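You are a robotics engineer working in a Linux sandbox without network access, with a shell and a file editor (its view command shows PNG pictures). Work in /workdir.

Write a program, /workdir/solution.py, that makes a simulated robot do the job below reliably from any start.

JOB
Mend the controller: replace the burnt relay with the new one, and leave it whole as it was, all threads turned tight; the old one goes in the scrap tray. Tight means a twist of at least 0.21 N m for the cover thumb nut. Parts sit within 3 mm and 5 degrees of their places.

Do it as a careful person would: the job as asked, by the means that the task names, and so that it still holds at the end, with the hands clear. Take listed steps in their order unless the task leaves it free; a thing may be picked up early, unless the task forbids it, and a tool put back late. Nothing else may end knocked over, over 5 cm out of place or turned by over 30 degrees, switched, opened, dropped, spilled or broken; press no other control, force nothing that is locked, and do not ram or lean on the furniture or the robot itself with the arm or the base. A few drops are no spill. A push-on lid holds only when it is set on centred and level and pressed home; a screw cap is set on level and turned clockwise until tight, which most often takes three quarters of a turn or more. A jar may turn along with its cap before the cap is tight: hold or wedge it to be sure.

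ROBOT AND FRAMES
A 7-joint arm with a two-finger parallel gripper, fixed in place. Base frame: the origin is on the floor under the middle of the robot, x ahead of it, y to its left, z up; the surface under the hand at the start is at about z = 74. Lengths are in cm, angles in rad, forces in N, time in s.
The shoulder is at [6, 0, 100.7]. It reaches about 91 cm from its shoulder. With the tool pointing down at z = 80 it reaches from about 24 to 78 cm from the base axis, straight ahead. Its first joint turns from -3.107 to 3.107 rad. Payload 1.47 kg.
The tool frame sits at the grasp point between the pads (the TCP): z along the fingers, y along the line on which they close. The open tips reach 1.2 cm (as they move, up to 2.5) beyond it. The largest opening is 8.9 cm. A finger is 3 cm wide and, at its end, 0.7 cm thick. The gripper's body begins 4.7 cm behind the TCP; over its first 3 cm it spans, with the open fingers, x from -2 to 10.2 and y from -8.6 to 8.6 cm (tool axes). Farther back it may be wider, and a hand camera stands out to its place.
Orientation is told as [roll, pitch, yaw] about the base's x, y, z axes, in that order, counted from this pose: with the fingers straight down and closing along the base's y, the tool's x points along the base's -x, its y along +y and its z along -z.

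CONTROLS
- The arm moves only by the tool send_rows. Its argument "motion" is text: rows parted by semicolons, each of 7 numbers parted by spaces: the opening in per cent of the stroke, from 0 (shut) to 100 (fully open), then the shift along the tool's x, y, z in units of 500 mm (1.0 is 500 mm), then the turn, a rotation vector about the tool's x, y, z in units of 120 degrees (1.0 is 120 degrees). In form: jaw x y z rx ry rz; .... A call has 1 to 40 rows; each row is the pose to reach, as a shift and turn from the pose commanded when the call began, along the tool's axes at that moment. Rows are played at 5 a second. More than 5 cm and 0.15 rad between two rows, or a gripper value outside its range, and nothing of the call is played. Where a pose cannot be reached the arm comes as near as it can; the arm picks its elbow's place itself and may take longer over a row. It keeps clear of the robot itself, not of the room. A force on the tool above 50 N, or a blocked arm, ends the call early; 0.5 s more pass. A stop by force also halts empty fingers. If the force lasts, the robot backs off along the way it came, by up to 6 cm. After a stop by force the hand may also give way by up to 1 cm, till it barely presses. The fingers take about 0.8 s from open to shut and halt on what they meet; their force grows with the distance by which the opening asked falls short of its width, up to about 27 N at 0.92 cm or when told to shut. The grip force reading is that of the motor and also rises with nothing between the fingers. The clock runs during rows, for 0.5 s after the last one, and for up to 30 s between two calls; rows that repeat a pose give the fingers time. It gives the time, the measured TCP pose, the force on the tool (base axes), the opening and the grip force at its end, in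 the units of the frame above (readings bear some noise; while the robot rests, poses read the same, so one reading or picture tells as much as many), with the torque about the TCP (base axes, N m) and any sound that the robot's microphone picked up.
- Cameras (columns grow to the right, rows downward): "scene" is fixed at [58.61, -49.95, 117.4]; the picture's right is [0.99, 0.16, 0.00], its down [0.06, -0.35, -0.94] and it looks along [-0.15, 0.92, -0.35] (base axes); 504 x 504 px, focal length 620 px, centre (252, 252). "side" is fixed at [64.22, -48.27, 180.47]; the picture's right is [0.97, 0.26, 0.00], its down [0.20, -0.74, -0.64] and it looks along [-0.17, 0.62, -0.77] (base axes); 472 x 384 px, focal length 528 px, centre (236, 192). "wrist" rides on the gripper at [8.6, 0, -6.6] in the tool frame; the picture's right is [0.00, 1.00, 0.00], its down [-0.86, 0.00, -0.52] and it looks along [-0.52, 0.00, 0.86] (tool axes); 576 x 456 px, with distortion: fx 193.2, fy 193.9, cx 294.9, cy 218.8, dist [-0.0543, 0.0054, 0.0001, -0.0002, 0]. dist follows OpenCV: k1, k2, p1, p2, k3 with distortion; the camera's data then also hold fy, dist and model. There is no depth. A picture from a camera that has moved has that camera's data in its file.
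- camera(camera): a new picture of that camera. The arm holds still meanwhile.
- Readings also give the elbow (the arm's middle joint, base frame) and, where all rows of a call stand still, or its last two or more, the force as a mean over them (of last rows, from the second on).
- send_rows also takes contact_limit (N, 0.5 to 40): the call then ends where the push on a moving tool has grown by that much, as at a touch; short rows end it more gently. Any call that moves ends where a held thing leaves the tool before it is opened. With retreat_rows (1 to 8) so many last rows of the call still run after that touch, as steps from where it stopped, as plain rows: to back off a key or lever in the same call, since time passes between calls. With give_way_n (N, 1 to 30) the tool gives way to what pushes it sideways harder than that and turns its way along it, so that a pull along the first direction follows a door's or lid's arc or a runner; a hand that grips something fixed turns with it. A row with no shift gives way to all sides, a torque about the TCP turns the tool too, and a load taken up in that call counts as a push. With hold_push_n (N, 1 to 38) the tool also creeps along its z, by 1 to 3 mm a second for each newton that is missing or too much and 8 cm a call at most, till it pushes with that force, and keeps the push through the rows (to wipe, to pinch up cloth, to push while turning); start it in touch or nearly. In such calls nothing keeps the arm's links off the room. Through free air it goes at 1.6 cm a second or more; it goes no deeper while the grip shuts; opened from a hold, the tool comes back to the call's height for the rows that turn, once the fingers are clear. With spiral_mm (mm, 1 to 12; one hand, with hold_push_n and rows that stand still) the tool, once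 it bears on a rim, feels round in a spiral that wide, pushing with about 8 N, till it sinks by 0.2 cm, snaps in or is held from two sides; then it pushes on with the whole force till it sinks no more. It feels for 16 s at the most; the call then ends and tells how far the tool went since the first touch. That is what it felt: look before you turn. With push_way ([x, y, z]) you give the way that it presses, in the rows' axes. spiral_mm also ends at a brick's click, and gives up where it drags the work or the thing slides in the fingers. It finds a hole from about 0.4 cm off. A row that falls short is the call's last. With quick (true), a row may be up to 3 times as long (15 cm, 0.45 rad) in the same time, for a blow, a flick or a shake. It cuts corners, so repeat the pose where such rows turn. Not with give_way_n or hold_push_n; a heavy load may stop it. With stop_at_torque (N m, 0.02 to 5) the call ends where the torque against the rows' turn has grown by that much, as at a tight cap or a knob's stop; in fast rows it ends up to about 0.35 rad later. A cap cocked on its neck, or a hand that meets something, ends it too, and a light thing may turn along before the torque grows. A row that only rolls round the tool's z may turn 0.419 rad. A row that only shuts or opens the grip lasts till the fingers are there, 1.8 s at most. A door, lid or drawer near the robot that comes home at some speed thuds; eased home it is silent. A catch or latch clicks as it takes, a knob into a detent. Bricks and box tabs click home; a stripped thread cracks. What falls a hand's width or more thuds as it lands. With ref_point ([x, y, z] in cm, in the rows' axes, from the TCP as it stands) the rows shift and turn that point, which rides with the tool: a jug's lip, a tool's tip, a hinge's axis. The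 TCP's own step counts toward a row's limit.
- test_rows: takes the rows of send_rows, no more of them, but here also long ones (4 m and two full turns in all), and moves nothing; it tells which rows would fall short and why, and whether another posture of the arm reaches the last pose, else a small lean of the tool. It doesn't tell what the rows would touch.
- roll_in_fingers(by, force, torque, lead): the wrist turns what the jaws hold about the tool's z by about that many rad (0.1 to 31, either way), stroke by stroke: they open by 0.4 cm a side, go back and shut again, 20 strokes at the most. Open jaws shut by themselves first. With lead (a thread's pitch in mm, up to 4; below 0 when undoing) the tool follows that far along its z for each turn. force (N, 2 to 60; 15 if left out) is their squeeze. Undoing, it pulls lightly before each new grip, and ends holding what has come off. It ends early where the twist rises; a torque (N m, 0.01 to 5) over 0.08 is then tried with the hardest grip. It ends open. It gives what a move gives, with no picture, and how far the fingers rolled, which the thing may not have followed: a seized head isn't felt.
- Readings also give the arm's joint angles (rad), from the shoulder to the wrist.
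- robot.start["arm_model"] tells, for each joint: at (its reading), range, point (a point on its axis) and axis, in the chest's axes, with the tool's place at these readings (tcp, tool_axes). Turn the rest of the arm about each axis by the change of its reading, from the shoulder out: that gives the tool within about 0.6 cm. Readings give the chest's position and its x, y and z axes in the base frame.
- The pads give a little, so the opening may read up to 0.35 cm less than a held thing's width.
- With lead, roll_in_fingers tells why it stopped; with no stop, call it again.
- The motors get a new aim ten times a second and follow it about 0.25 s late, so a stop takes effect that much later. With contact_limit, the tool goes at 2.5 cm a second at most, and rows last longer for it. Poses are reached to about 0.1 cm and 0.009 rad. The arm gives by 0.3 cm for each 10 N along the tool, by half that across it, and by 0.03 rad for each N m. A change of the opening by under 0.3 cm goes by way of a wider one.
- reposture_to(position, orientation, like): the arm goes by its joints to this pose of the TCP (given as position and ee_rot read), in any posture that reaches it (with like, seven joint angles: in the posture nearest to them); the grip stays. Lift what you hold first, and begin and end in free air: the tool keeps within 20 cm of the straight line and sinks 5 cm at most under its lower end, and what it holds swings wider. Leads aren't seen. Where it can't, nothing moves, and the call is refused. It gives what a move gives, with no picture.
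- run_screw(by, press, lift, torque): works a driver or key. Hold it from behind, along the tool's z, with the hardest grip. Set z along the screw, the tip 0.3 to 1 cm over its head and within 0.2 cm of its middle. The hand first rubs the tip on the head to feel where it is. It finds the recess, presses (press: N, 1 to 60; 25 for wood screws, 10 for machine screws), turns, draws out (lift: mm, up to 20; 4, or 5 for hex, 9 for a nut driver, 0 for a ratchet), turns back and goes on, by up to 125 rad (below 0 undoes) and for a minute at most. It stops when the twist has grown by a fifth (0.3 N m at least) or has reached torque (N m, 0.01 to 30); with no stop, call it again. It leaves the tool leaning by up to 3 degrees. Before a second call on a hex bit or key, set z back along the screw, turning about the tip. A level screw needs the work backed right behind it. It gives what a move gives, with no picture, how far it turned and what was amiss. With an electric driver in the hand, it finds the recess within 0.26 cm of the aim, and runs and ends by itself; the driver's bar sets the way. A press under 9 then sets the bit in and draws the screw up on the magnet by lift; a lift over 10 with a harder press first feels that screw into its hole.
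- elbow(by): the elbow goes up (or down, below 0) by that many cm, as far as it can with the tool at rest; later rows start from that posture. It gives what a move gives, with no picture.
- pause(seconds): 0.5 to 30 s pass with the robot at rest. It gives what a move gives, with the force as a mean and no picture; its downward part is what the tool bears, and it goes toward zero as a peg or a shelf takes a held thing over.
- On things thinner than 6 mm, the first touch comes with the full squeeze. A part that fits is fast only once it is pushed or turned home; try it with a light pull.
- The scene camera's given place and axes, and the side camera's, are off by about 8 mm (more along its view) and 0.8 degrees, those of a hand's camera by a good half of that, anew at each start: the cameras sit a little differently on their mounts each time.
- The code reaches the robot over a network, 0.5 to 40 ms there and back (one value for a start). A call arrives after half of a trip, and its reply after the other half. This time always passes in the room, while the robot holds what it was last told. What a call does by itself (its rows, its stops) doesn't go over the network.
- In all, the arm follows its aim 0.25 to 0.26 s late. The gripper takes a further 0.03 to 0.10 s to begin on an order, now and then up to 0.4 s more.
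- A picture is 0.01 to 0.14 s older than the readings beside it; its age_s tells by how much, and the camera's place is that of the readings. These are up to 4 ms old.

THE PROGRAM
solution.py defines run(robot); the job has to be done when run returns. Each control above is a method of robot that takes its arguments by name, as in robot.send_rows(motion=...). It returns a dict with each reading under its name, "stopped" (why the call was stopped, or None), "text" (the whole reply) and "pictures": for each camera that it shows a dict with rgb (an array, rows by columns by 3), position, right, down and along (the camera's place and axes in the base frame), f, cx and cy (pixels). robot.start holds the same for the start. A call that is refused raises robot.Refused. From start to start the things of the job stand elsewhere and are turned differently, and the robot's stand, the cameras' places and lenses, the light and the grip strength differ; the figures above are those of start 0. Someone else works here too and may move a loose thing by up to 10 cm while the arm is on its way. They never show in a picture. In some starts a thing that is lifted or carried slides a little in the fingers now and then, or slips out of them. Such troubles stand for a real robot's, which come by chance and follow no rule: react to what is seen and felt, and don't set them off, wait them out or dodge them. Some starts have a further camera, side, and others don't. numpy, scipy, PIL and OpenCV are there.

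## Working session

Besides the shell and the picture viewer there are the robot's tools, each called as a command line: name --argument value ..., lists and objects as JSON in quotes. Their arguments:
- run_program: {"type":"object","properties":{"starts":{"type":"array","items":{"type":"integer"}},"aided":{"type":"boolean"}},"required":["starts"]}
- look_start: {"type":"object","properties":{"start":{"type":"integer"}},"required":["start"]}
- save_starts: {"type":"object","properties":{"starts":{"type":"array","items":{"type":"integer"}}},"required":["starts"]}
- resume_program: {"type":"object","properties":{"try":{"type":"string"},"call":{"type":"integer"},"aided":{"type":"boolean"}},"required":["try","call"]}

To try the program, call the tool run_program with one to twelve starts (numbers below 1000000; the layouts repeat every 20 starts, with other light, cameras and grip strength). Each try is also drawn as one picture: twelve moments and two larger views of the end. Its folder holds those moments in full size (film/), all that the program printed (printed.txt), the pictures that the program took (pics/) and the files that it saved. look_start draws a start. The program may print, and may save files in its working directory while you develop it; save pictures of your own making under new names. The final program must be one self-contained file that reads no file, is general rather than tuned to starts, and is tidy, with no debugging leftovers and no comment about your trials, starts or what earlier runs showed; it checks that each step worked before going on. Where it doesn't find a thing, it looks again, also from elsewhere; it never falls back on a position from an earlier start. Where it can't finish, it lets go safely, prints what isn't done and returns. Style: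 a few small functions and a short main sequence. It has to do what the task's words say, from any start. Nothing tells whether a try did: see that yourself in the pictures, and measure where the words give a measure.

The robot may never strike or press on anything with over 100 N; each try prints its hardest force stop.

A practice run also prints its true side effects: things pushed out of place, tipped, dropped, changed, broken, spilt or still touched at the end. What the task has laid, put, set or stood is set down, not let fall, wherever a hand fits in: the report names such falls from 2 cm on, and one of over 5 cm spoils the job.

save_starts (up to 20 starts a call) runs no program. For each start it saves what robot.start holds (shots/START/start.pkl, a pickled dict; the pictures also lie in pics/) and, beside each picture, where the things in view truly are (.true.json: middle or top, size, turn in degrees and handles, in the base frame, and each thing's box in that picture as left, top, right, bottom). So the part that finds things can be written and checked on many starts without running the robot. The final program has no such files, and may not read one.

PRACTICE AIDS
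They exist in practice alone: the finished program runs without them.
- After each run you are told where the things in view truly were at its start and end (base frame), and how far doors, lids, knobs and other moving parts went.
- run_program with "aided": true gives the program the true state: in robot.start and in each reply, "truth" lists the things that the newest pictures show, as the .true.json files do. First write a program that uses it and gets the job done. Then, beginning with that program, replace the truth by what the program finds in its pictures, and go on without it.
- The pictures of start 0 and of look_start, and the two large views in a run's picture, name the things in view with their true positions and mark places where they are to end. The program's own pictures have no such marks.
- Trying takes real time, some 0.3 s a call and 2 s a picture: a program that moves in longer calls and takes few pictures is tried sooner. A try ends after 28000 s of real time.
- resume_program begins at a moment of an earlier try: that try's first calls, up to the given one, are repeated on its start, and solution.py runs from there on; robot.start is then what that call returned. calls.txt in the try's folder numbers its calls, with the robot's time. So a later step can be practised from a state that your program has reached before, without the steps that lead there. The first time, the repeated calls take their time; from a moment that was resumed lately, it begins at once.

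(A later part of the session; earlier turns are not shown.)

```bash
cd /workdir; cp dev/main.py solution.py; wc solution.py; cat solution.py
```

```text
 1225  8107 61944 solution.py
"""Mends the kiln controller: opens it, swaps the burnt relay for the new one and closes it again.

Lengths are in cm and angles in rad; poses are 4 x 4 matrices. A part's own frame has its origin under
its middle, x along its long side and z up. Parts are found by fitting their outlines to pictures.
"""
import itertools
from dataclasses import dataclass, replace
from functools import cached_property

import cv2
import numpy as np
from numpy.linalg import inv, norm
from scipy.spatial.transform import Rotation


class Retry(Exception):
    """A step went wrong in a way that another attempt may put right."""


# ---------------------------------------------------------------- geometry

def pose(x=0., y=0., z=0., rx=0., ry=0., rz=0.):
    T = np.eye(4)
    T[:3, :3], T[:3, 3] = Rotation.from_rotvec([rx, ry, rz]).as_matrix(), [x, y, z]
    return T


def numbers(T):
    """The shift and the rotation vector of a pose."""
    return np.r_[T[:3, 3], Rotation.from_matrix(T[:3, :3]).as_rotvec()]


def moved(T, points):
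    return np.asarray(points, float) @ T[:3, :3].T + T[:3, 3]


def heading(T):
    return np.arctan2(-T[0, 1], T[1, 1])


def azimuth(T):
    return np.arctan2(T[1, 3], T[0, 3])


def tilt(axis, onto):
    """The least turn that lays an axis along another, either way round, as a rotation vector."""
    return Rotation.align_vectors(onto, axis * np.copysign(1, axis @ onto))[0].as_rotvec()


def wrap(angle):
    return (angle + np.pi) % (2 * np.pi) - np.pi


def box(xs, ys, zs):
    return np.array(list(itertools.product(xs, ys, zs)), float)


def disc(radius, z):
    return np.array([[radius * np.cos(a), radius * np.sin(a), z] for a in np.arange(16) * np.pi / 8])


def walls(block, thickness=.4):
    """The four walls of an open box that is given by its corners and has its middle over the origin."""
    x, y, z = block.max(0)
    return ([box([-x, x], [side * y, side * (y - thickness)], [0, z]) for side in (1, -1)]
            + [box([side * x, side * (x - thickness)], [-y, y], [0, z]) for side in (1, -1)])


def behind(block, eye, points):
    """Which points a block, given by its corners, hides from the eye."""
    t = (np.array([block.min(0) + .02, block.max(0) - .02])[:, None] - eye) / (points - eye + 1e-9)
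    enter, leave = t.min(0).max(1), t.max(0).min(1)
    return (enter < leave) & (enter < 1) & (leave > 0)


def gaps(block, points):
    """How far points are from a block."""
    return norm(np.maximum(block.min(0) - points, points - block.max(0)).clip(0), axis=1)


def barred(starts, ends, obstacles):
    """Which of the straight ways from the starts to the ends meet an obstacle, given as a pose and a block."""
    return np.any([behind(block, moved(inv(T), starts), moved(inv(T), ends)) for T, block in obstacles], axis=0)


def crowding(points, obstacles):
    """How much the points crowd the obstacles: a little for each that is near, about 9 for each that they hit."""
    room = np.array([gaps(block, moved(inv(T), points)).min() for T, block in obstacles])
    return sum(.5 * (1.5 - room).clip(0) ** 2 + 8 * (1 - room / .35).clip(0))


# ---------------------------------------------------------------- the parts and the hand

@dataclass(eq=False)
class Part:
    name: str
    patches: list               # (corners, colour) of convex patches; the search starts from the first
    solid: np.ndarray           # the block that is gripped, and that hides what is behind it
    marks: callable = None      # gives the pixels of a view that look like the first patch
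    rests: tuple = (np.eye(4),)  # the ways in which it can lie
    turns: int = 1              # how many headings to try; 0 for a round part
    lit: bool = False           # its upper face stands out as pale
    good: float = .6            # the score from which a fit is believed

    @cached_property
    def corners(self):
        return np.concatenate([self.solid] + [corners for corners, _ in self.patches])

    @cached_property
    def span(self):
        return np.ptp(self.corners, axis=0).max()

    @cached_property
    def hold(self):
        """The middle and the size of what the fingers close on."""
        block = self.solid if self.span > 10 else self.corners
        return (block.min(0) + block.max(0)) / 2, np.ptp(block, axis=0)

    def look(self, T):
        """What the part looks like in this pose."""
        return self if self.turns or abs(T[2, 2]) > .7 else DIM_NUT

    def apart(self, A, B):
        """The farthest that a point of the part is from itself in the two poses."""
        points = self.corners if self.turns else self.solid * [0, 0, 1]
        return norm(moved(A, points) - moved(B, points), axis=1).max()


QUARTER = np.pi / 2
R, G, B, BROWN = np.eye(4)                      # a picture's channels; a colour is how they rise into a patch
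RED, YELLOW, BLUE, ORANGE, PALE, DARK, SOOTY = R - G, G - B, B - R, .2 * R + 1.2 * (G - B), G, -G, -R
TABLE = 74.                                     # roughly; the survey measures it
TRAY_FLOOR, CASE_FLOOR, RIM, LID, STUD_TOP = .4, .7, 7.4, 7.7, 8.4      # heights over the table
STUD_X, SLOT_XS, RELAY_Z, BAR_Z = 10.8, (-6.2, 0, 6.2), 1.3, 6.3


def hues(low, high):
    def marks(view):
        return cv2.morphologyEx(np.uint8((view.hue > low) & (view.hue < high)), cv2.MORPH_OPEN, np.ones((2, 2)))
    return marks


def dark_spots(pixels):
    def marks(view):
        around = cv2.morphologyEx(view.rgb.min(2), cv2.MORPH_CLOSE, np.ones((pixels, pixels)))
        return (view.rgb.max(2) < .6 * around) & (view.channels @ BROWN < 15)
    return marks


def blue_with_label(view):
    blue = cv2.morphologyEx(hues(200, 245)(view) & view.clear, cv2.MORPH_OPEN, np.ones((3, 3)))
    return cv2.morphologyEx(blue, cv2.MORPH_CLOSE, np.ones((41, 41)))


def scorched(view):
    return view.channels @ BROWN > 15


def cover_patches(bottom, top):
    slots = [(box([x - .2, x + .2], [3, 6.6], [top]), -RED) for x in np.arange(-5, 6) * 1.2]
    return [(box([-6, 6], [-6.5, -3.1], [top]), YELLOW), (box([-13, 13], [-8, 8], [bottom, top]), RED)] + slots


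HANDLE, SHELL = box([-3.5, 3.5], [-.8, .8], [.3, 2.7]), box([-13, 13], [-8, 8], [0, RIM])
BODY, STRIP = box([-1.37, 1.37], [-1.67, 1.67], [.83, 4.97]), box([-11.9, 11.9], [-1.1, 1.1], [0, .8])
LABELS = [(box([-1.3, 1.3], [y], [2.7, 4.6]), PALE) for y in (-1.67, 1.67)]
PINS = [(box([x - .28, x + .28], [y], [0, .8]), YELLOW) for x in (-.7, .7) for y in (-.85, .85)]
HOLES = [(disc(.43, .8) + [x, 0, 0], .6 * B - R) for x in (-STUD_X, STUD_X)]
LIES = (pose(), pose(rx=QUARTER), pose(ry=QUARTER), pose(rx=np.pi))
BLOCK, KNOB = box([-3, 3], [-3, 3], [0, 2.2]), box([-1.4, 1.4], [-1.4, 1.4], [0, 1.4])
TUMBLES = Rotation.from_quat(np.random.default_rng(0).normal(size=(120, 4))).as_rotvec()
TUB = np.r_[box([-5.97, 5.97], [-4.5, 4.5], [0, 3]), box([-5.5, 5.5], [-4.97, 4.97], [0, 3])]
BORE, KNURL = (disc(.34, 1.4), DARK), (np.r_[disc(1.38, 0), disc(1.38, 1.4)], SOOTY)

CONTROLLER = Part('controller', cover_patches(0, LID), HANDLE + [0, 0, RIM], hues(45, 70), turns=2)
ROUGHLY = replace(CONTROLLER, good=.45)
CASE = Part('case', [(SHELL, RED)], SHELL * .01)
SHUT_CASE = Part('case', [(SHELL * [1, 1, LID / RIM], RED)], SHELL * .01)
COVER = Part('cover', cover_patches(0, .3), HANDLE, hues(45, 70), turns=2)
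BAR = Part('keeper bar', [(STRIP, ORANGE)] + HOLES, STRIP, hues(12, 38), turns=2, good=.5)
RELAY = Part('new relay', [(BODY, BLUE)] + LABELS + PINS, BODY, blue_with_label, LIES, 8, lit=True, good=.5)
BURNT = Part('burnt relay', [(BODY, BROWN + .4 * R - .7 * G)] + PINS, BODY, scorched, LIES[:3], 8, good=.42)
TRAY = Part('scrap tray', [(TUB, YELLOW)], TUB * .01, hues(41, 70), turns=8)
HOLDER = Part('wooden holder', [(BLOCK, R - B)], BLOCK, hues(20, 42), turns=1, good=.5)
STUD = Part('stud', [(disc(.21, 0), B)], disc(.1, -1), turns=0)
NUT = Part('nut', [BORE, (disc(1.32, 1.4), PALE)], KNOB, dark_spots(17), turns=0, good=.42)
DIM_NUT = Part('nut on its edge, or in the fingers', [KNURL], disc(.1, .7), dark_spots(41), LIES[1:2], 4, good=.5)
NUTS = {side: replace(NUT, name=f'{word} thumb nut') for side, word in ((1, 'right'), (-1, 'left'))}
LONG, RELAYS = (COVER, BAR), (RELAY, BURNT)

WALLS = walls(SHELL)
FIXTURES = [box([3, 8.7], [3.7, 7.2], [0, 4.8]), box([-8.6, 8.6], [-6.8, -4.9], [0, 2.7])]   # transformer, terminals
FIXTURES += [box([x - 1.9, x + 1.9], [-2.3, 2.3], [0, 3]) for x in SLOT_XS]
FIXTURES += [box([x - .4, x + .4], [-.4, .4], [0, STUD_TOP]) for x in (-STUD_X, STUD_X)]
BACKDROP = [box([-32, 32], [11.5 + .4 * z, 40], [0, z + 5]) for z in range(0, 25, 5)]  # kept free for the leaflet
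PARKING = {NUTS[1]: (-3, -14), NUTS[-1]: (-11, -14), COVER: (-30, 0), BAR: (-32, -13.5),
           RELAY: (7, -15), BURNT: (7, -15)}
LOOKOUTS = [(-27, 3), (0, -8), (26, 3), (0, 3), (36, -8), (-36, -8), (16, -8), (-16, -8)]

DOWN = pose(ry=np.pi)           # the tool pointing down
TIP = 2.47                      # from the tool's origin to the fingertips
LENS = pose(8.6, 0, -6.6, ry=-.543) @ pose(rz=QUARTER)
STROKE, PITCH = 2.5, .1         # how far the wrist turns each way on a nut, and the thread's pitch
LEAN = .96                      # of the hand that takes a lying relay to stand it up
FLAT, LOOSE = np.array([2, 2, 0, 0, 0, .5]), np.array([2, 2, 1, .1, .1, .5])


def upright(tool):
    return pose(*tool[:3, 3], rz=heading(tool)) @ DOWN


def hand_points(opening):
    """Points all over the hand, in the tool's frame."""
    half = opening / 2
    zs = np.linspace(-4.3 - .45 * half, TIP, 13)
    ys = np.interp(zs, [zs[0], -2.3, -1.4, 1.1, 1.3], half + np.array([5.3 - .15 * half, 1.9, 1.3, 1.3, .7]))
    fingers = [box(np.linspace(-1.5, 1.5, 6), [-y, y], [z]) for y, z in [(half, TIP), *zip(ys, zs)]]
    body = box(np.linspace(-2.6, 2.6, 5), np.linspace(-5.2, 5.2, 9), [-4.4])
    camera = box([6.6, 8.5, 10.4], [-1.5, 0, 1.5], [-6.6, -10])
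    wrist = box([-6, -3, 0, 4], [-5, -2.5, 0, 2.5, 5], [-8.5, -12, -16, -22])
    return np.concatenate(fingers + [body, camera, wrist])


# ---------------------------------------------------------------- seeing

class View:
    """A picture with its camera. With an opening it is the hand's camera, and the hand is masked.

    The mount corrects the camera's place; grey is the colour in which it shows the table.
    """

    def __init__(self, picture, opening=None, mount=np.eye(4), grey=np.full(3, 128.)):
        self.given = np.eye(4)
        self.given[:3] = np.transpose([picture[key] for key in ('right', 'down', 'along', 'position')])
        self.pose = self.given @ mount
        self.focal = np.array([picture['f'], picture.get('fy', picture['f'])])
        self.centre = np.array([picture['cx'], picture['cy']])
        self.dist = np.array(picture.get('dist', np.zeros(5)), float)
        self.rgb = cv2.GaussianBlur(np.float32(picture['rgb'] * (grey.mean() / grey)), (0, 0), .6)
        hue, saturation, value = cv2.split(cv2.cvtColor(self.rgb, cv2.COLOR_RGB2HSV))
        self.hue = hue * (saturation > .3) * (saturation * value > 10)
        warm, dull = cv2.split(-np.diff(np.log(self.rgb + 3)))
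        brown = (170 * dull - 25).clip(0, 50) * (warm > .45 * dull) * (warm < 2 * dull) * (warm + dull < 1.1)
        brown *= cv2.dilate(self.rgb[..., 0], np.ones((5, 5))) < 2.2 * grey.mean()      # bare wood is much paler
        self.channels, self.masks = np.dstack([self.rgb, cv2.GaussianBlur(brown, (0, 0), 1)]), {}
        self.clear = np.pad(np.ones(np.subtract(self.rgb.shape[:2], 6), np.uint8), 3)
        if opening is not None:
            self.mask_hand(opening / 2)

    def mask_hand(self, half):
        self.clear[int(self.centre[1] + .76 * self.focal[1]):] = 0
        tip = TIP + .15 - .06 * half ** 2
        finger = np.r_[box([-1.6, 1.6], [half + .25, half + 1], [tip]),
                       box([-1.6, 1.6], [half + .25, half + 1.6], [tip - 4])]
        link = np.r_[box([-2, 2], [half + .6, half + 2.8], [tip - 4]), box([-2, 2], [2, half + 4.5], [-5])]
        for corners, side in itertools.product((finger, link), (1, -1)):
            self.hide(corners * [1, side, 1], self.given @ inv(LENS))

    def hull(self, corners, T):
        return cv2.convexHull(np.int32(self.pixels(corners, T).round().clip(-9999, 9999)))

    def hide(self, corners, T):
        """Leaves a known thing out of the search."""
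        cv2.fillConvexPoly(self.clear, self.hull(corners, T), 0)
        self.masks = {}

    def rays(self, points, T):
        q = moved(inv(self.pose) @ T, points)
        return q[:, :2] / np.maximum(q[:, 2:], .05)

    def pixels(self, points, T):
        xy = self.rays(points, T)
        r = np.minimum((xy ** 2).sum(1, keepdims=True), 5)
        k1, k2, p1, p2, k3 = self.dist
        bent = xy * (1 + k1 * r + k2 * r ** 2 + k3 * r ** 3 + 2 * xy @ [[p2], [p1]]) + r * [p2, p1]
        return bent * self.focal + self.centre

    def on_level(self, uv, z):
        """Where the rays through these pixels meet the height z."""
        xy = cv2.undistortPoints(((uv - self.centre) / self.focal)[:, None], np.eye(3), self.dist)[:, 0]
        rays = np.c_[xy, np.ones(len(xy))] @ self.pose[:3, :3].T
        return self.pose[:3, 3] + rays * (z - self.pose[2, 3]) / np.minimum(rays[:, 2:], -1e-3)

    def colours(self, points, T):
        """The colours at these points of the frame T, and which of the points are in sight."""
        uv = self.pixels(points, T)[None]
        return sample(self.rgb, uv)[0], sample(self.clear, uv)[0] > 0

    def mask(self, part):
        """The pixels that look like the part's first patch."""
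        if part.marks not in self.masks:
            self.masks[part.marks] = np.uint8(part.marks(self)) & self.clear
        return self.masks[part.marks]

    def stands_out(self, part, T):
        """By how much more the part's first patch is marked than what lies around it; 0 if it is mostly hidden."""
        hull = self.hull(part.patches[0][0], T)
        left, top = (hull.min((0, 1)) - 5).clip(0, np.subtract(self.clear.shape[::-1], 1))
        right, bottom = (hull.max((0, 1)) + 6).clip(1)
        clear, mask = self.clear[top:bottom, left:right], self.mask(part)[top:bottom, left:right]
        inside = cv2.fillConvexPoly(0 * clear, hull - np.int32([left, top]), 1) & clear
        around = cv2.dilate(inside, np.ones((11, 11))) & clear & ~inside
        in_sight = inside.sum() > (.4 if part.span > 10 else .55) * cv2.contourArea(hull)
        return in_sight * (cv2.mean(mask, inside)[0] - cv2.mean(mask, around)[0])

    def outline(self, part, T):
        """The points of the patches' outlines that are in sight, their pixels, inward normals and colours."""
        top = part.solid[np.argsort(moved(T, part.solid)[:, 2])[4:]]
        points, sides, inks = [], [], []
        for corners, ink in part.patches + [(top, PALE)] * (part.lit and bool(abs(T[2, :3]).max() > .94)):
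            flat = np.float32(self.rays(corners, T) * self.focal)
            ring = cv2.convexHull(flat, returnPoints=False)[:, 0]
< truncated lines 315-888 >
... lower(self, target, beyond=.8):
        """Lowers the held part onto the target till it touches; gives how far above the target it then is."""
        arm, goal = self.arm, target @ inv(self.held)
        if not arm.move(pose(z=2.8) @ goal, .6, contact_limit=4):
            arm.settle(pose(z=2.8) @ goal, 10 * (self.part in LONG))
            arm.rise(goal[2, 3] - beyond - arm.tool[2, 3], .25, contact_limit=3.5)
        return (arm.tool - goal)[2, 3]

    def release(self, target):
        self.where[self.part] = target
        self.let_go()
        self.part = None

    def put(self, targets):
        """Sets the held part down by touch, in the handiest of these poses."""
        for _ in range(3):
            target = self.carry(targets)
            if self.lower(target, 2) < 2:
                return self.release(target)
            self.arm.rise(3, .5)
        raise Retry(f'the {self.part.name} does not go down')

    def seat(self, targets, push):
        """Lowers the held part into its seat, and feels for the way in if it is held up."""
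        arm = self.arm
        for _ in range(4):
            target = self.carry(targets)
            if self.lower(target) < .3:
                return self.release(target)
            self.has_slid()
            *aside, height = (arm.tool @ self.held - target)[:3, 3]
            if norm(aside) < .5 and height < 2.3:
                arm.play(np.zeros((3, 6)), hold_push_n=push, spiral_mm=4)
                if norm((arm.tool @ self.held - target)[:3, 3]) < .5 or 'snap' in arm.text:
                    return self.release(target)
            if arm.rise(3, .5, contact_limit=12):       # it has jammed: pulling on would drag the case along
                self.release(arm.tool @ self.held)
                break
        raise Retry(f'the {self.part.name} does not go into its seat')

    def let_go(self):
        """Opens the fingers and lifts them clear."""
        self.arm.fingers(self.arm.opening or self.arm.width + 1.4)
        self.arm.rise(3, .6)
        self.travel(self.arm.tool)

    def confirm(self, part, target):
        """Whether the part is seen at the target; if it is not at once, it is searched for."""
        seen, score = refine(part, target, [self.look()], FLAT, .4)
        if score < part.good or part.apart(seen, target) > .3:
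            seen = self.find(part)
        self.where[part] = seen
        return part.apart(seen, target) < .45

    def free_place(self, part):
        """The bare piece of table in reach that is nearest to the part's parking place, or to its mirror image."""
        size = np.ptp(part.corners, axis=0) / 2 + (1 if part in LONG else 2.5)
        patch = box(*(np.linspace(-s, s, int(2 * s) + 1) for s in size[:2]), [0])
        for side, shift in itertools.product((1, -1), sorted(box(range(-16, 17), range(-8, 9), [0]), key=norm)):
            place = self.at(*(shift[:2] + PARKING[part]) * [side, 1])
            room = min(gaps(block, moved(inv(T) @ place, patch)).min() for T, block in self.others(part))
            if room > 1 and 27 < norm(place[:2, 3]) < 73 and gaps(patch, moved(inv(place), self.clutter)).min() > .5:
                return place
        raise Retry(f'there is no room for the {part.name}')

    def lay_aside(self):
        """Sets the held part down on the table."""
        self.put(resting(self.part, DOWN @ self.held, self.free_place(self.part)))


# ---------------------------------------------------------------- the steps of the job

def find_controller(bench):
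    """Finds the controller with the fixed cameras, else with the hand's, and calibrates that one on it."""
    arm, cameras = bench.arm, bench.robot.start['pictures']
    arm.rise(max(0, TABLE + 31 - arm.tool[2, 3]))

    def views():
        yield from (View(bench.robot.camera(camera=name)['pictures'][name]) for name in cameras if name != 'wrist')
        for azimuth in (.8, .2, -.4, 1.4, -1):
            arm.move(pose(rz=azimuth) @ pose(48, 0, TABLE + 33, rz=np.pi) @ DOWN)
            yield bench.look()

    def in_reach(T):
        return 25 < norm(T[:2, 3]) < 85 and abs(T[2, 3] - TABLE) < 4

    for view in views():
        rough = detect(ROUGHLY, [view], [TABLE], in_reach, LOOSE)[0]
        if rough is not None:
            arm.move(pose(*rough[:2, 3], TABLE, rz=heading(rough)) @ pose(0, -8, 31, rz=-QUARTER) @ DOWN)
            near = detect(ROUGHLY, [bench.look()], [TABLE], in_reach, LOOSE)[0]
            if near is not None:
                return calibrate(bench, pose(*near[:2, 3], TABLE, rz=heading(near)))
    raise Retry('the controller is not to be seen')


def calibrate(bench, case):
    """Measures the controller from five sides, and with it how the hand's camera sits and shows colours."""
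    bench.case, pictures, mount = case, [], np.eye(4)
    stands = (-8, -7, 20, -1, 0), (8, -7, 20, -1, 0), (5, 0, 17, 0, -.25), (4, -4, 24, 0, .2), (2, 0, 16, -2, .45)
    slack, lens_slack = np.array([1, 1, 1, 0, 0, .05]), np.repeat([.5, .01], 3)
    for x, y, z, facing, lean in stands:
        bench.travel(bench.at(x, y, z, rz=facing * QUARTER) @ DOWN @ pose(ry=lean))
        pictures.append(bench.picture())
    for part, reach in ((replace(CONTROLLER, patches=CONTROLLER.patches[:2]), 2), (CONTROLLER, .2)):
        views = [View(picture, bench.arm.width, mount) for picture in pictures]
        case, score, correction = fit(part, case, views, slack, reach, lens_slack=lens_slack)
        mount = mount @ correction
    if score < CONTROLLER.good:
        raise Retry('the pictures of the controller disagree')
    colours, seen = views[3].colours(box(np.arange(-22, 22, .5), np.arange(-16, -11, .5), [0]), case)
    bench.case, bench.calibration = case, (mount, np.median(colours[seen], 0))
    bench.where = {COVER: bench.at(z=RIM), BAR: bench.at(z=BAR_Z)}
    bench.where.update({nut: bench.at(side * STUD_X, 0, LID) for side, nut in NUTS.items()})
    bench.fitted = set(bench.where)


def survey(bench):
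    """Maps the bare table, and notes where the new relay and the scrap tray are."""
    views = [bench.look_from(x, y, 24) for x, y in LOOKOUTS[:3]]
    grid = np.mgrid[-55:56, -28:14, 0:1].transpose(1, 2, 3, 0)[:, :, 0]
    bare = np.zeros(grid.shape[:2], np.uint8)
    for view in views:
        colours, seen = view.colours(grid.reshape(-1, 3), bench.case)
        grey = (np.ptp(colours, axis=1) < .3 * colours.max(1) + 8) & (colours.max(1) < 1.6 * np.median(colours[seen]))
        bare |= (grey & seen).reshape(bare.shape)
    bench.clutter = moved(bench.case, grid[cv2.morphologyEx(bare, cv2.MORPH_CLOSE, np.ones((2, 2))) == 0])
    for part, view in itertools.product((TRAY, RELAY, HOLDER), views[::-1]):
        T = None if part in bench.where else bench.spot(part, [view])
        if T is not None:
            bench.where[part] = T


def unscrew(bench, nut):
    """Turns a nut, stroke by stroke, till it comes off its stud."""
    arm = bench.arm
    bench.grasp(nut)
    arm.regrip(STROKE)
    arm.roll(STROKE - .2, PITCH, rate=.1)
    for stroke in range(16):
        arm.roll(-STROKE, PITCH)
        if stroke >= 5 and arm.comes_off():
            return bench.lift(nut)
        arm.regrip(STROKE)
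    raise Retry(f'the {nut.name} does not come off')


def take_off(bench, part):
    """Takes a part off the controller and lays it on the table."""
    if part in bench.fitted and not part.turns:
        unscrew(bench, part)
    else:
        bench.take(part)
    bench.lay_aside()
    bench.confirm(part, bench.where[part])
    if moved(inv(bench.case) @ bench.where[part], part.corners)[:, 2].max() > np.ptp(part.corners[:, 2]) + 1:
        raise Retry(f'the {part.name} does not lie on the table')


def scrap(bench):
    """Pulls the relay that is not blue, and sets it down in the scrap tray."""
    view = bench.measure_case()[0]
    if bench.slot is None:
        spots = box([-.8, 0, .8], [-1, 0, 1], [RELAY_Z + 5])
        tops = [view.colours(spots, bench.at(x))[0].mean(0) for x in SLOT_XS]
        bench.slot = SLOT_XS[np.argmin([(top[2] - top[0]) / top.sum() for top in tops])]
        bench.where[BURNT] = bench.at(bench.slot, 0, RELAY_Z)
        bench.fitted.add(BURNT)
    tray = bench.find(TRAY)
    if bench.misses > 3 and bench.floor(BURNT, bench.find(BURNT)) == TRAY_FLOOR:
        return                                  # it has fallen in, and lies where the fingers get no hold of it
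    bench.take(BURNT)
    for _ in range(4):
        targets = resting(BURNT, DOWN @ bench.held, tray @ pose(z=TRAY_FLOOR))
        bench.carry(targets)
        seen, score = refine(TRAY, tray, [bench.look()], FLAT, 1.5)
        if score > .7 * TRAY.good and TRAY.apart(seen, tray) < 1.5:
            break
        tray = bench.find(TRAY)
    bench.put(targets)
    bench.confirm(BURNT, bench.where[BURNT])
    bench.find(TRAY)
    if bench.floor(BURNT, bench.where[BURNT]) != TRAY_FLOOR:
        raise Retry('the burnt relay is not in the tray')


def stand_up(bench):
    """Gives the held relay a quarter turn towards standing on its pins, where a leaning hand has room."""
    place = bench.free_place(RELAY)
    options = [(*grip, T) for T in resting(RELAY, DOWN @ bench.held, place) for grip in bench.grips(RELAY, T, LEAN)]
    bench.put([bench.choose(options, RELAY)[3]])
    bench.take(RELAY, LEAN)
    bench.put(resting(RELAY, DOWN @ pose(ry=LEAN - QUARTER) @ bench.held, place))


def take_squarely(bench, part):
    """Takes a part; till it stands upright in the middle of the fingers, it is set down and taken again."""
    for _ in range(6):
        bench.take(part)
        up, aside = -bench.held[2, :3], moved(bench.held, part.hold[0])[0] + 1.5 * (part is BAR)
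        square = not part.turns or abs(bench.held[1, :3]).max() > .99
        if square and up[2] > .99 and abs(aside) < (1 if part.turns else .3):
            return
        if part is RELAY and up[2] < .5 and abs(up).max() > .95:
            stand_up(bench)
        else:
            bench.lay_aside()
    raise Retry(f'the {part.name} does not sit well in the fingers')


def plug_in(bench):
    """Plugs the new relay into the empty socket and presses it home with the fingertips."""
    arm = bench.arm
    bench.measure_case()
    take_squarely(bench, RELAY)
    bench.seat([bench.at(bench.slot, 0, RELAY_Z, rz=turn) for turn in (0, np.pi)], 20)
    arm.fingers(1)
    home = pose(*bench.at(bench.slot, 0, RELAY_Z + 5 + TIP)[:3, 3], rz=heading(arm.tool)) @ DOWN
    arm.move(pose(z=2) @ home)
    arm.rise(-3, .2, contact_limit=14)
    height = arm.tool[2, 3] - home[2, 3]
    arm.rise(5)
    if abs(height) > .4:
        raise Retry('the new relay is not home')
    bench.fitted.add(RELAY)


def put_back(bench, part, height):
    """Puts the bar or the cover back over the studs."""
    bench.measure_case()
    take_squarely(bench, part)
    bench.seat([bench.at(z=height)], 8)
    if not bench.confirm(part, bench.where[part]):
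        raise Retry(f'the {part.name} does not sit in its place')
    bench.fitted.add(part)


def start_nut(bench, side):
    """Sets a nut on its stud and turns it till the thread holds it."""
    arm, nut = bench.arm, NUTS[side]
    bench.measure_case()
    stud, score = refine(STUD, bench.at(side * STUD_X, 0, STUD_TOP), [bench.look_from(side * STUD_X, 0, 14)], FLAT, .3)
    if score < STUD.good:
        stud = bench.at(side * STUD_X, 0, STUD_TOP)
    take_squarely(bench, nut)
    held = bench.held
    for tries in range(4):
        bench.carry(resting(nut, DOWN @ held, stud))
        if nut.apart(held, bench.held) > .25:
            raise Retry(f'the {nut.name} has slid in the fingers')
        arm.roll(-STROKE)
        bench.lower(pose(*stud[:3, 3], rz=heading(arm.tool)) @ DOWN @ pose(*-bench.held[:3, 3]) @ bench.held)
        if tries:
            arm.play(np.zeros((3, 6)), hold_push_n=4, spiral_mm=3)
        arm.rise(-.1)
        arm.roll(STROKE, PITCH, stop_at_torque=.12)
        if not arm.comes_off():
            bench.where[nut], bench.part = pose(*stud[:2, 3], (arm.tool @ bench.held)[2, 3]), None
            return bench.fitted.add(nut)
    raise Retry(f'the {nut.name} does not take the thread')


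def screw_on(bench, side):
    """Screws a nut down onto the cover and turns it tight."""
    arm, nut = bench.arm, NUTS[side]
    if nut in bench.fitted:
        bench.grasp(nut)
    else:
        start_nut(bench, side)
    for _ in range(14):
        arm.regrip(-STROKE)
        if arm.roll(STROKE, PITCH, stop_at_torque=.12):
            break
    tight, seated = arm.tighten(), bench.at(side * STUD_X, 0, LID)
    bench.let_go()
    bench.fitted.discard(nut)
    down = bench.confirm(nut, seated)
    if norm((bench.where[nut] - seated)[:2, 3]) < .8:
        bench.fitted.add(nut)
    if not (tight and down):
        raise Retry(f'the {nut.name} is not tight on the cover')


def recover(bench):
    """Sets down whatever is still held, on the spot if it will not go to its parking place, and brings the hand up."""
    arm = bench.arm
    for set_down in (bench.lay_aside, bench.lay_aside, lambda: arm.rise(-25, .5, contact_limit=4)):
        if arm.holding:
            tried(bench, set_down)
    if bench.part:                              # it will be sought under the hand first
        T = arm.tool @ bench.held
        bench.where[bench.part] = pose(z=bench.case[2, 3] - moved(T, bench.part.corners)[:, 2].min()) @ T
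        bench.part = None
    bench.let_go()
    arm.rise(max(0, bench.case[2, 3] + 21 - arm.tool[2, 3]))


def tried(bench, action):
    """Runs an action, and tells whether it went without trouble."""
    try:
        action()
        return True
    except (Retry, bench.robot.Refused, ValueError, cv2.error) as trouble:
        print(f'Trouble: {trouble}')
        return False


def attempt(bench, step, *args):
    """Runs a step till it works, 14 times at the most."""
    bench.failed, bench.misses = [], 0
    for _ in range(14):
        tried(bench, bench.unwind)
        if tried(bench, lambda: step(bench, *args)):
            return True
        tried(bench, lambda: recover(bench))
    return False


STEPS = [('find the controller', find_controller),
         ('look over the table', survey),
         ('take off the right nut', take_off, NUTS[1]),
         ('take off the left nut', take_off, NUTS[-1]),
         ('take off the cover', take_off, COVER),
         ('take out the keeper bar', take_off, BAR),
         ('put the burnt relay in the scrap tray', scrap),
         ('plug in the new relay', plug_in),
         ('put the keeper bar back', put_back, BAR, BAR_Z),
         ('put the cover back', put_back, COVER, RIM),
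         ('screw on the right nut', screw_on, 1),
         ('screw on the left nut', screw_on, -1)]


def run(robot):
    bench = Bench(robot)
    for k, (_, *step) in enumerate(STEPS):
        if not attempt(bench, *step):
            print('Not done:', '; '.join(name for name, *_ in STEPS[k:]))
            return
    bench.arm.rise(10)
    print('The controller is mended.')
```

run_program --starts '[112,113,114,115,116,117,118,119,120,121,122,123]'

```text
start 112: the program ran to its end; ended at 841 s after 510 calls; force stops 0; side effects: none; picture: runs/032_start112/film.png
truly, at the start (base frame, cm): controller cover middle [44.3, 31.8, 82.7], turned -45.0 degrees; relay middle [42.2, 14.3, 76.5], turned -142.0 degrees; cover thumb nut middle [36.6, 39.5, 82.4], turned -45.0 degrees; cover thumb nut middle [51.9, 24.2, 82.4], turned -45.0 degrees; scrap tray top [66.2, 18.4, 74.4], turned -45.0 degrees; kiln controller middle [44.3, 31.8, 78.2], turned -45.0 degrees; leaflet middle [65.4, 43.7, 87.3], turned -48.0 degrees; spares holder middle [54.9, 9.2, 75.1], turned -45.0 degrees; scrap tray middle [66.2, 18.4, 75.5], turned -45.0 degrees
truly, at the end (base frame, cm): controller cover middle [44.2, 32.0, 82.7], turned -45.0 degrees; relay middle [44.3, 31.8, 77.8], turned 135.0 degrees; cover thumb nut middle [36.7, 39.5, 82.4], turned -11.0 degrees; cover thumb nut middle [51.9, 24.2, 82.4], turned -154.0 degrees; burnt relay middle [66.2, 18.4, 76.9], turned 0.0 degrees; scrap tray top [66.2, 18.4, 74.4], turned -45.0 degrees; kiln controller middle [44.3, 31.9, 78.2], turned -45.0 degrees; leaflet middle [65.4, 43.7, 87.3], turned -48.0 degrees; spares holder middle [54.9, 9.2, 75.1], turned -45.0 degrees; scrap tray middle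 [66.2, 18.4, 75.5], turned -45.0 degrees
The controller is mended.

start 113: the program ran to its end; ended at 1112 s after 686 calls; force stops 0; side effects: none; picture: runs/032_start113/film.png
truly, at the start (base frame, cm): controller cover middle [44.3, 31.8, 82.7], turned -45.0 degrees; relay middle [42.7, 13.0, 76.5], turned -113.0 degrees; cover thumb nut middle [36.6, 39.5, 82.4], turned -45.0 degrees; cover thumb nut middle [51.9, 24.2, 82.4], turned -45.0 degrees; scrap tray top [62.6, 18.7, 74.4], turned -107.0 degrees; kiln controller middle [44.3, 31.8, 78.2], turned -45.0 degrees; leaflet middle [57.9, 55.6, 87.3], turned -54.0 degrees
truly, at the end (base frame, cm): controller cover middle [44.3, 31.8, 82.7], turned -46.0 degrees; relay middle [44.3, 31.8, 77.8], turned -45.0 degrees; cover thumb nut middle [36.6, 39.5, 82.4], turned 2.0 degrees; cover thumb nut middle [51.9, 24.2, 82.4], turned -33.0 degrees; burnt relay middle [62.5, 18.7, 76.9], turned -17.0 degrees; scrap tray top [62.6, 18.7, 74.4], turned -107.0 degrees; kiln controller middle [44.3, 31.8, 78.2], turned -45.0 degrees; leaflet middle [57.9, 55.6, 87.3], turned -54.0 degrees; scrap tray middle [62.6, 18.7, 75.5], turned -107.0 degrees; spares holder middle [54.9, 9.2, 75.1], turned -45.0 degrees
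Trouble: it slipped out of the fingers
Trouble: something is in the way of the right thumb nut
Trouble: something is in the way of the right thumb nut
Trouble: something is in the way of the right thumb nut
Trouble: something is in the way of the right thumb nut
Trouble: the fingers have no room round the right thumb nut
The controller is mended.

start 114: the program ran to its end; ended at 884 s after 529 calls; force stops 0; side effects: none; picture: runs/032_start114/film.png
truly, at the start (base frame, cm): controller cover middle [37.2, 31.8, 82.7], turned -45.0 degrees; relay middle [40.0, 6.8, 76.5], turned -179.0 degrees; cover thumb nut middle [29.6, 39.5, 82.4], turned -45.0 degrees; cover thumb nut middle [44.8, 24.2, 82.4], turned -45.0 degrees; scrap tray top [59.1, 18.4, 74.4], turned -45.0 degrees; kiln controller middle [37.2, 31.8, 78.2], turned -45.0 degrees; leaflet middle [49.3, 53.7, 87.3], turned -57.0 degrees; scrap tray middle [59.1, 18.4, 75.5], turned -45.0 degrees; spares holder middle [47.8, 9.2, 75.1], turned -45.0 degrees
truly, at the end (base frame, cm): controller cover middle [37.1, 31.8, 82.7], turned -45.0 degrees; relay middle [37.2, 31.8, 77.8], turned 135.0 degrees; cover thumb nut middle [29.5, 39.4, 82.4], turned 48.0 degrees; cover thumb nut middle [44.8, 24.2, 82.4], turned -41.0 degrees; burnt relay middle [59.1, 18.4, 76.9], turned -90.0 degrees; scrap tray top [59.1, 18.4, 74.4], turned -45.0 degrees; kiln controller middle [37.2, 31.8, 78.2], turned -45.0 degrees; leaflet middle [49.3, 53.7, 87.3], turned -57.0 degrees; spares holder middle [47.8, 9.2, 75.1], turned -45.0 degrees; scrap tray middle [59.1, 18.4, 75.5], turned -45.0 degrees
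Trouble: it slipped out of the fingers
The controller is mended.

start 115: the program ran to its end; ended at 808 s after 481 calls; force stops 0; side effects: none; picture: runs/032_start115/film.png
truly, at the start (base frame, cm): controller cover middle [33.7, 42.4, 82.7], turned -45.0 degrees; relay middle [53.4, 13.6, 76.5], turned -44.0 degrees; cover thumb nut middle [26.0, 50.1, 82.4], turned -45.0 degrees; cover thumb nut middle [41.3, 34.8, 82.4], turned -45.0 degrees; scrap tray top [55.6, 29.0, 74.4], turned -45.0 degrees; kiln controller middle [33.7, 42.4, 78.2], turned -45.0 degrees
truly, at the end (base frame, cm): controller cover middle [33.7, 42.5, 82.7], turned -45.0 degrees; relay middle [33.6, 42.5, 77.8], turned -45.0 degrees; cover thumb nut middle [26.0, 50.1, 82.4], turned -20.0 degrees; cover thumb nut middle [41.3, 34.8, 82.4], turned -15.0 degrees; burnt relay middle [55.7, 29.0, 76.9], turned 0.0 degrees; scrap tray top [55.6, 29.0, 74.4], turned -45.0 degrees; kiln controller middle [33.7, 42.4, 78.2], turned -45.0 degrees; leaflet middle [54.3, 61.3, 87.3], turned -41.0 degrees; spares holder middle [44.3, 19.8, 75.1], turned -45.0 degrees; scrap tray middle [55.6, 29.0, 75.5], turned -45.0 degrees
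The controller is mended.

start 116: the program ran to its end; ended at 860 s after 518 calls; force stops 0; side effects: none; picture: runs/032_start116/film.png
truly, at the start (base frame, cm): controller cover middle [37.2, 31.8, 82.7], turned -45.0 degrees; relay middle [66.7, 10.2, 76.5], turned 111.0 degrees; cover thumb nut middle [29.6, 39.5, 82.4], turned -45.0 degrees; cover thumb nut middle [44.8, 24.2, 82.4], turned -45.0 degrees; scrap tray top [59.1, 18.4, 74.4], turned -45.0 degrees; kiln controller middle [37.2, 31.8, 78.2], turned -45.0 degrees
truly, at the end (base frame, cm): controller cover middle [37.1, 31.8, 82.7], turned -45.0 degrees; relay middle [37.1, 31.8, 77.8], turned 135.0 degrees; cover thumb nut middle [29.5, 39.4, 82.4], turned 46.0 degrees; cover thumb nut middle [44.8, 24.2, 82.4], turned 50.0 degrees; burnt relay middle [59.2, 18.5, 76.9], turned -90.0 degrees; scrap tray top [59.1, 18.4, 74.4], turned -45.0 degrees; kiln controller middle [37.1, 31.8, 78.2], turned -45.0 degrees; leaflet middle [59.5, 42.4, 87.3], turned -44.0 degrees; spares holder middle [47.8, 9.2, 75.1], turned -45.0 degrees; scrap tray middle [59.1, 18.4, 75.5], turned -45.0 degrees
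The controller is mended.

start 117: the program ran to its end; ended at 807 s after 490 calls; force stops 0; side effects: none; picture: runs/032_start117/film.png
truly, at the start (base frame, cm): controller cover middle [33.7, 35.4, 82.7], turned -45.0 degrees; relay middle [41.6, 7.0, 76.5], turned 48.0 degrees; cover thumb nut middle [26.0, 43.0, 82.4], turned -45.0 degrees; cover thumb nut middle [41.3, 27.7, 82.4], turned -45.0 degrees; scrap tray top [55.6, 21.9, 74.4], turned -45.0 degrees; kiln controller middle [33.7, 35.4, 78.2], turned -45.0 degrees; spares holder middle [44.3, 12.7, 75.1], turned -45.0 degrees
truly, at the end (base frame, cm): controller cover middle [33.7, 35.4, 82.7], turned -45.0 degrees; relay middle [33.6, 35.3, 77.8], turned 135.0 degrees; cover thumb nut middle [26.0, 43.0, 82.4], turned 23.0 degrees; cover thumb nut middle [41.3, 27.7, 82.4], turned 55.0 degrees; burnt relay middle [55.6, 22.0, 76.9], turned -90.0 degrees; scrap tray top [55.6, 21.9, 74.4], turned -45.0 degrees; kiln controller middle [33.6, 35.3, 78.2], turned -45.0 degrees; leaflet middle [60.2, 44.8, 87.3], turned -36.0 degrees; spares holder middle [44.3, 12.7, 75.1], turned -45.0 degrees; scrap tray middle [55.6, 21.9, 75.5], turned -45.0 degrees
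The controller is mended.

start 118: the program ran to its end; ended at 935 s after 566 calls; force stops 0; side effects: none; picture: runs/032_start118/film.png
truly, at the start (base frame, cm): controller cover middle [47.8, 35.4, 82.7], turned -45.0 degrees; relay middle [53.8, 17.4, 75.7], turned -172.0 degrees; cover thumb nut middle [40.2, 43.0, 82.4], turned -45.0 degrees; cover thumb nut middle [55.4, 27.7, 82.4], turned -45.0 degrees; scrap tray top [66.1, 24.4, 74.4], turned 42.0 degrees; kiln controller middle [47.8, 35.4, 78.2], turned -45.0 degrees; leaflet middle [65.5, 56.4, 87.3], turned -39.0 degrees
truly, at the end (base frame, cm): controller cover middle [47.7, 35.4, 82.7], turned -45.0 degrees; relay middle [47.8, 35.3, 77.8], turned 135.0 degrees; cover thumb nut middle [40.2, 43.0, 82.4], turned -6.0 degrees; cover thumb nut middle [55.4, 27.6, 82.4], turned 64.0 degrees; burnt relay middle [66.0, 24.3, 76.9], turned -93.0 degrees; scrap tray top [66.1, 24.4, 74.4], turned 42.0 degrees; kiln controller middle [47.8, 35.3, 78.2], turned -45.0 degrees; leaflet middle [65.5, 56.4, 87.3], turned -39.0 degrees; scrap tray middle [66.1, 24.4, 75.5], turned 42.0 degrees; spares holder middle [56.1, 8.9, 75.1], turned -51.0 degrees
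Trouble: the new relay has moved
The controller is mended.

start 119: the program ran to its end; ended at 1114 s after 687 calls; force stops 0; side effects: none; picture: runs/032_start119/film.png
truly, at the start (base frame, cm): controller cover middle [47.8, 35.4, 82.7], turned -45.0 degrees; relay middle [67.4, 11.4, 76.5], turned -112.0 degrees; cover thumb nut middle [40.2, 43.0, 82.4], turned -45.0 degrees; cover thumb nut middle [55.4, 27.7, 82.4], turned -45.0 degrees; scrap tray top [69.7, 21.9, 74.4], turned -45.0 degrees; kiln controller middle [47.8, 35.4, 78.2], turned -45.0 degrees; leaflet middle [60.9, 56.9, 87.3], turned -32.0 degrees
truly, at the end (base frame, cm): controller cover middle [47.8, 35.3, 82.7], turned -45.0 degrees; relay middle [47.7, 35.4, 77.8], turned 135.0 degrees; cover thumb nut middle [40.1, 42.9, 82.4], turned -107.0 degrees; cover thumb nut middle [55.4, 27.7, 82.4], turned 60.0 degrees; burnt relay middle [69.8, 21.9, 76.9], turned 0.0 degrees; scrap tray top [69.7, 21.9, 74.4], turned -45.0 degrees; kiln controller middle [47.8, 35.3, 78.2], turned -45.0 degrees; leaflet middle [60.9, 56.9, 87.3], turned -32.0 degrees; spares holder middle [58.4, 12.7, 75.1], turned -45.0 degrees; scrap tray middle [69.7, 21.9, 75.5], turned -45.0 degrees
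Trouble: it slipped out of the fingers
Trouble: it slipped out of the fingers
The controller is mended.

start 120: the program ran to its end; ended at 787 s after 479 calls; force stops 0; side effects: none; picture: runs/032_start120/film.png
truly, at the start (base frame, cm): controller cover middle [44.3, 38.9, 82.7], turned -45.0 degrees; relay middle [68.5, 7.8, 76.5], turned 57.0 degrees; cover thumb nut middle [36.6, 46.5, 82.4], turned -45.0 degrees; cover thumb nut middle [51.9, 31.3, 82.4], turned -45.0 degrees; scrap tray top [66.2, 25.5, 74.4], turned -45.0 degrees; kiln controller middle [44.3, 38.9, 78.2], turned -45.0 degrees
truly, at the end (base frame, cm): controller cover middle [44.2, 38.8, 82.7], turned -45.0 degrees; relay middle [44.2, 38.9, 77.8], turned 135.0 degrees; cover thumb nut middle [36.6, 46.5, 82.4], turned 6.0 degrees; cover thumb nut middle [51.9, 31.2, 82.4], turned 0.0 degrees; burnt relay middle [66.1, 25.5, 76.9], turned 0.0 degrees; scrap tray top [66.2, 25.5, 74.4], turned -45.0 degrees; kiln controller middle [44.3, 38.9, 78.2], turned -45.0 degrees; leaflet middle [56.8, 59.6, 87.3], turned -41.0 degrees; spares holder middle [54.9, 16.3, 75.1], turned -45.0 degrees; scrap tray middle [66.2, 25.5, 75.5], turned -45.0 degrees
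The controller is mended.

start 121: the program ran to its end; ended at 798 s after 482 calls; force stops 0; side effects: none; picture: runs/032_start121/film.png
truly, at the start (base frame, cm): controller cover middle [40.7, 35.4, 82.7], turned -45.0 degrees; relay middle [60.5, 4.7, 76.5], turned -7.0 degrees; cover thumb nut middle [33.1, 43.0, 82.4], turned -45.0 degrees; cover thumb nut middle [48.4, 27.7, 82.4], turned -45.0 degrees; scrap tray top [62.6, 21.9, 74.4], turned -45.0 degrees; kiln controller middle [40.7, 35.4, 78.2], turned -45.0 degrees
truly, at the end (base frame, cm): controller cover middle [40.7, 35.2, 82.7], turned -45.0 degrees; relay middle [40.7, 35.3, 77.8], turned -45.0 degrees; cover thumb nut middle [33.0, 42.9, 82.4], turned 6.0 degrees; cover thumb nut middle [48.3, 27.7, 82.4], turned 2.0 degrees; burnt relay middle [62.6, 21.9, 76.9], turned 0.0 degrees; scrap tray top [62.7, 21.9, 74.4], turned -45.0 degrees; kiln controller middle [40.7, 35.3, 78.2], turned -45.0 degrees; leaflet middle [62.7, 47.9, 87.3], turned -41.0 degrees; spares holder middle [51.3, 12.7, 75.1], turned -45.0 degrees; scrap tray middle [62.7, 21.9, 75.5], turned -45.0 degrees
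The controller is mended.

start 122: the program ran to its end; ended at 864 s after 523 calls; force stops 0; side effects: none; picture: runs/032_start122/film.png
truly, at the start (base frame, cm): controller cover middle [37.2, 38.9, 82.7], turned -45.0 degrees; relay middle [36.6, 18.9, 76.5], turned 129.0 degrees; cover thumb nut middle [29.6, 46.5, 82.4], turned -45.0 degrees; cover thumb nut middle [44.8, 31.3, 82.4], turned -45.0 degrees; scrap tray top [59.1, 25.5, 74.4], turned -45.0 degrees; spares holder middle [47.8, 16.3, 75.1], turned -45.0 degrees
truly, at the end (base frame, cm): controller cover middle [37.2, 38.9, 82.7], turned -45.0 degrees; relay middle [37.2, 38.9, 77.8], turned 135.0 degrees; cover thumb nut middle [29.5, 46.5, 82.4], turned -29.0 degrees; cover thumb nut middle [44.8, 31.2, 82.4], turned -179.0 degrees; burnt relay middle [59.2, 25.4, 76.9], turned 0.0 degrees; scrap tray top [59.1, 25.5, 74.4], turned -45.0 degrees; kiln controller middle [37.2, 38.9, 78.2], turned -45.0 degrees; leaflet middle [45.7, 65.8, 87.3], turned -41.0 degrees; spares holder middle [47.8, 16.3, 75.1], turned -45.0 degrees; scrap tray middle [59.1, 25.5, 75.5], turned -45.0 degrees
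Trouble: it slipped out of the fingers
Trouble: it slipped out of the fingers
The controller is mended.

start 123: the program ran to its end; ended at 790 s after 485 calls; force stops 0; side effects: none; picture: runs/032_start123/film.png
truly, at the start (base frame, cm): controller cover middle [37.2, 38.9, 82.7], turned -45.0 degrees; relay middle [46.8, 8.6, 76.5], turned 54.0 degrees; cover thumb nut middle [29.6, 46.5, 82.4], turned -45.0 degrees; cover thumb nut middle [44.8, 31.3, 82.4], turned -45.0 degrees; scrap tray top [59.1, 25.5, 74.4], turned -45.0 degrees; kiln controller middle [37.2, 38.9, 78.2], turned -45.0 degrees; spares holder middle [47.8, 16.3, 75.1], turned -45.0 degrees; leaflet middle [48.9, 59.1, 87.3], turned -53.0 degrees
truly, at the end (base frame, cm): controller cover middle [37.2, 38.8, 82.7], turned -45.0 degrees; relay middle [37.2, 38.8, 77.8], turned 135.0 degrees; cover thumb nut middle [29.5, 46.4, 82.4], turned -148.0 degrees; cover thumb nut middle [44.8, 31.1, 82.4], turned 91.0 degrees; burnt relay middle [59.1, 25.4, 76.9], turned 0.0 degrees; scrap tray top [59.1, 25.5, 74.4], turned -45.0 degrees; kiln controller middle [37.2, 38.8, 78.2], turned -45.0 degrees; leaflet middle [48.9, 59.1, 87.3], turned -53.0 degrees; spares holder middle [47.8, 16.3, 75.1], turned -45.0 degrees; scrap tray middle [59.1, 25.5, 75.5], turned -45.0 degrees
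The controller is mended.
```

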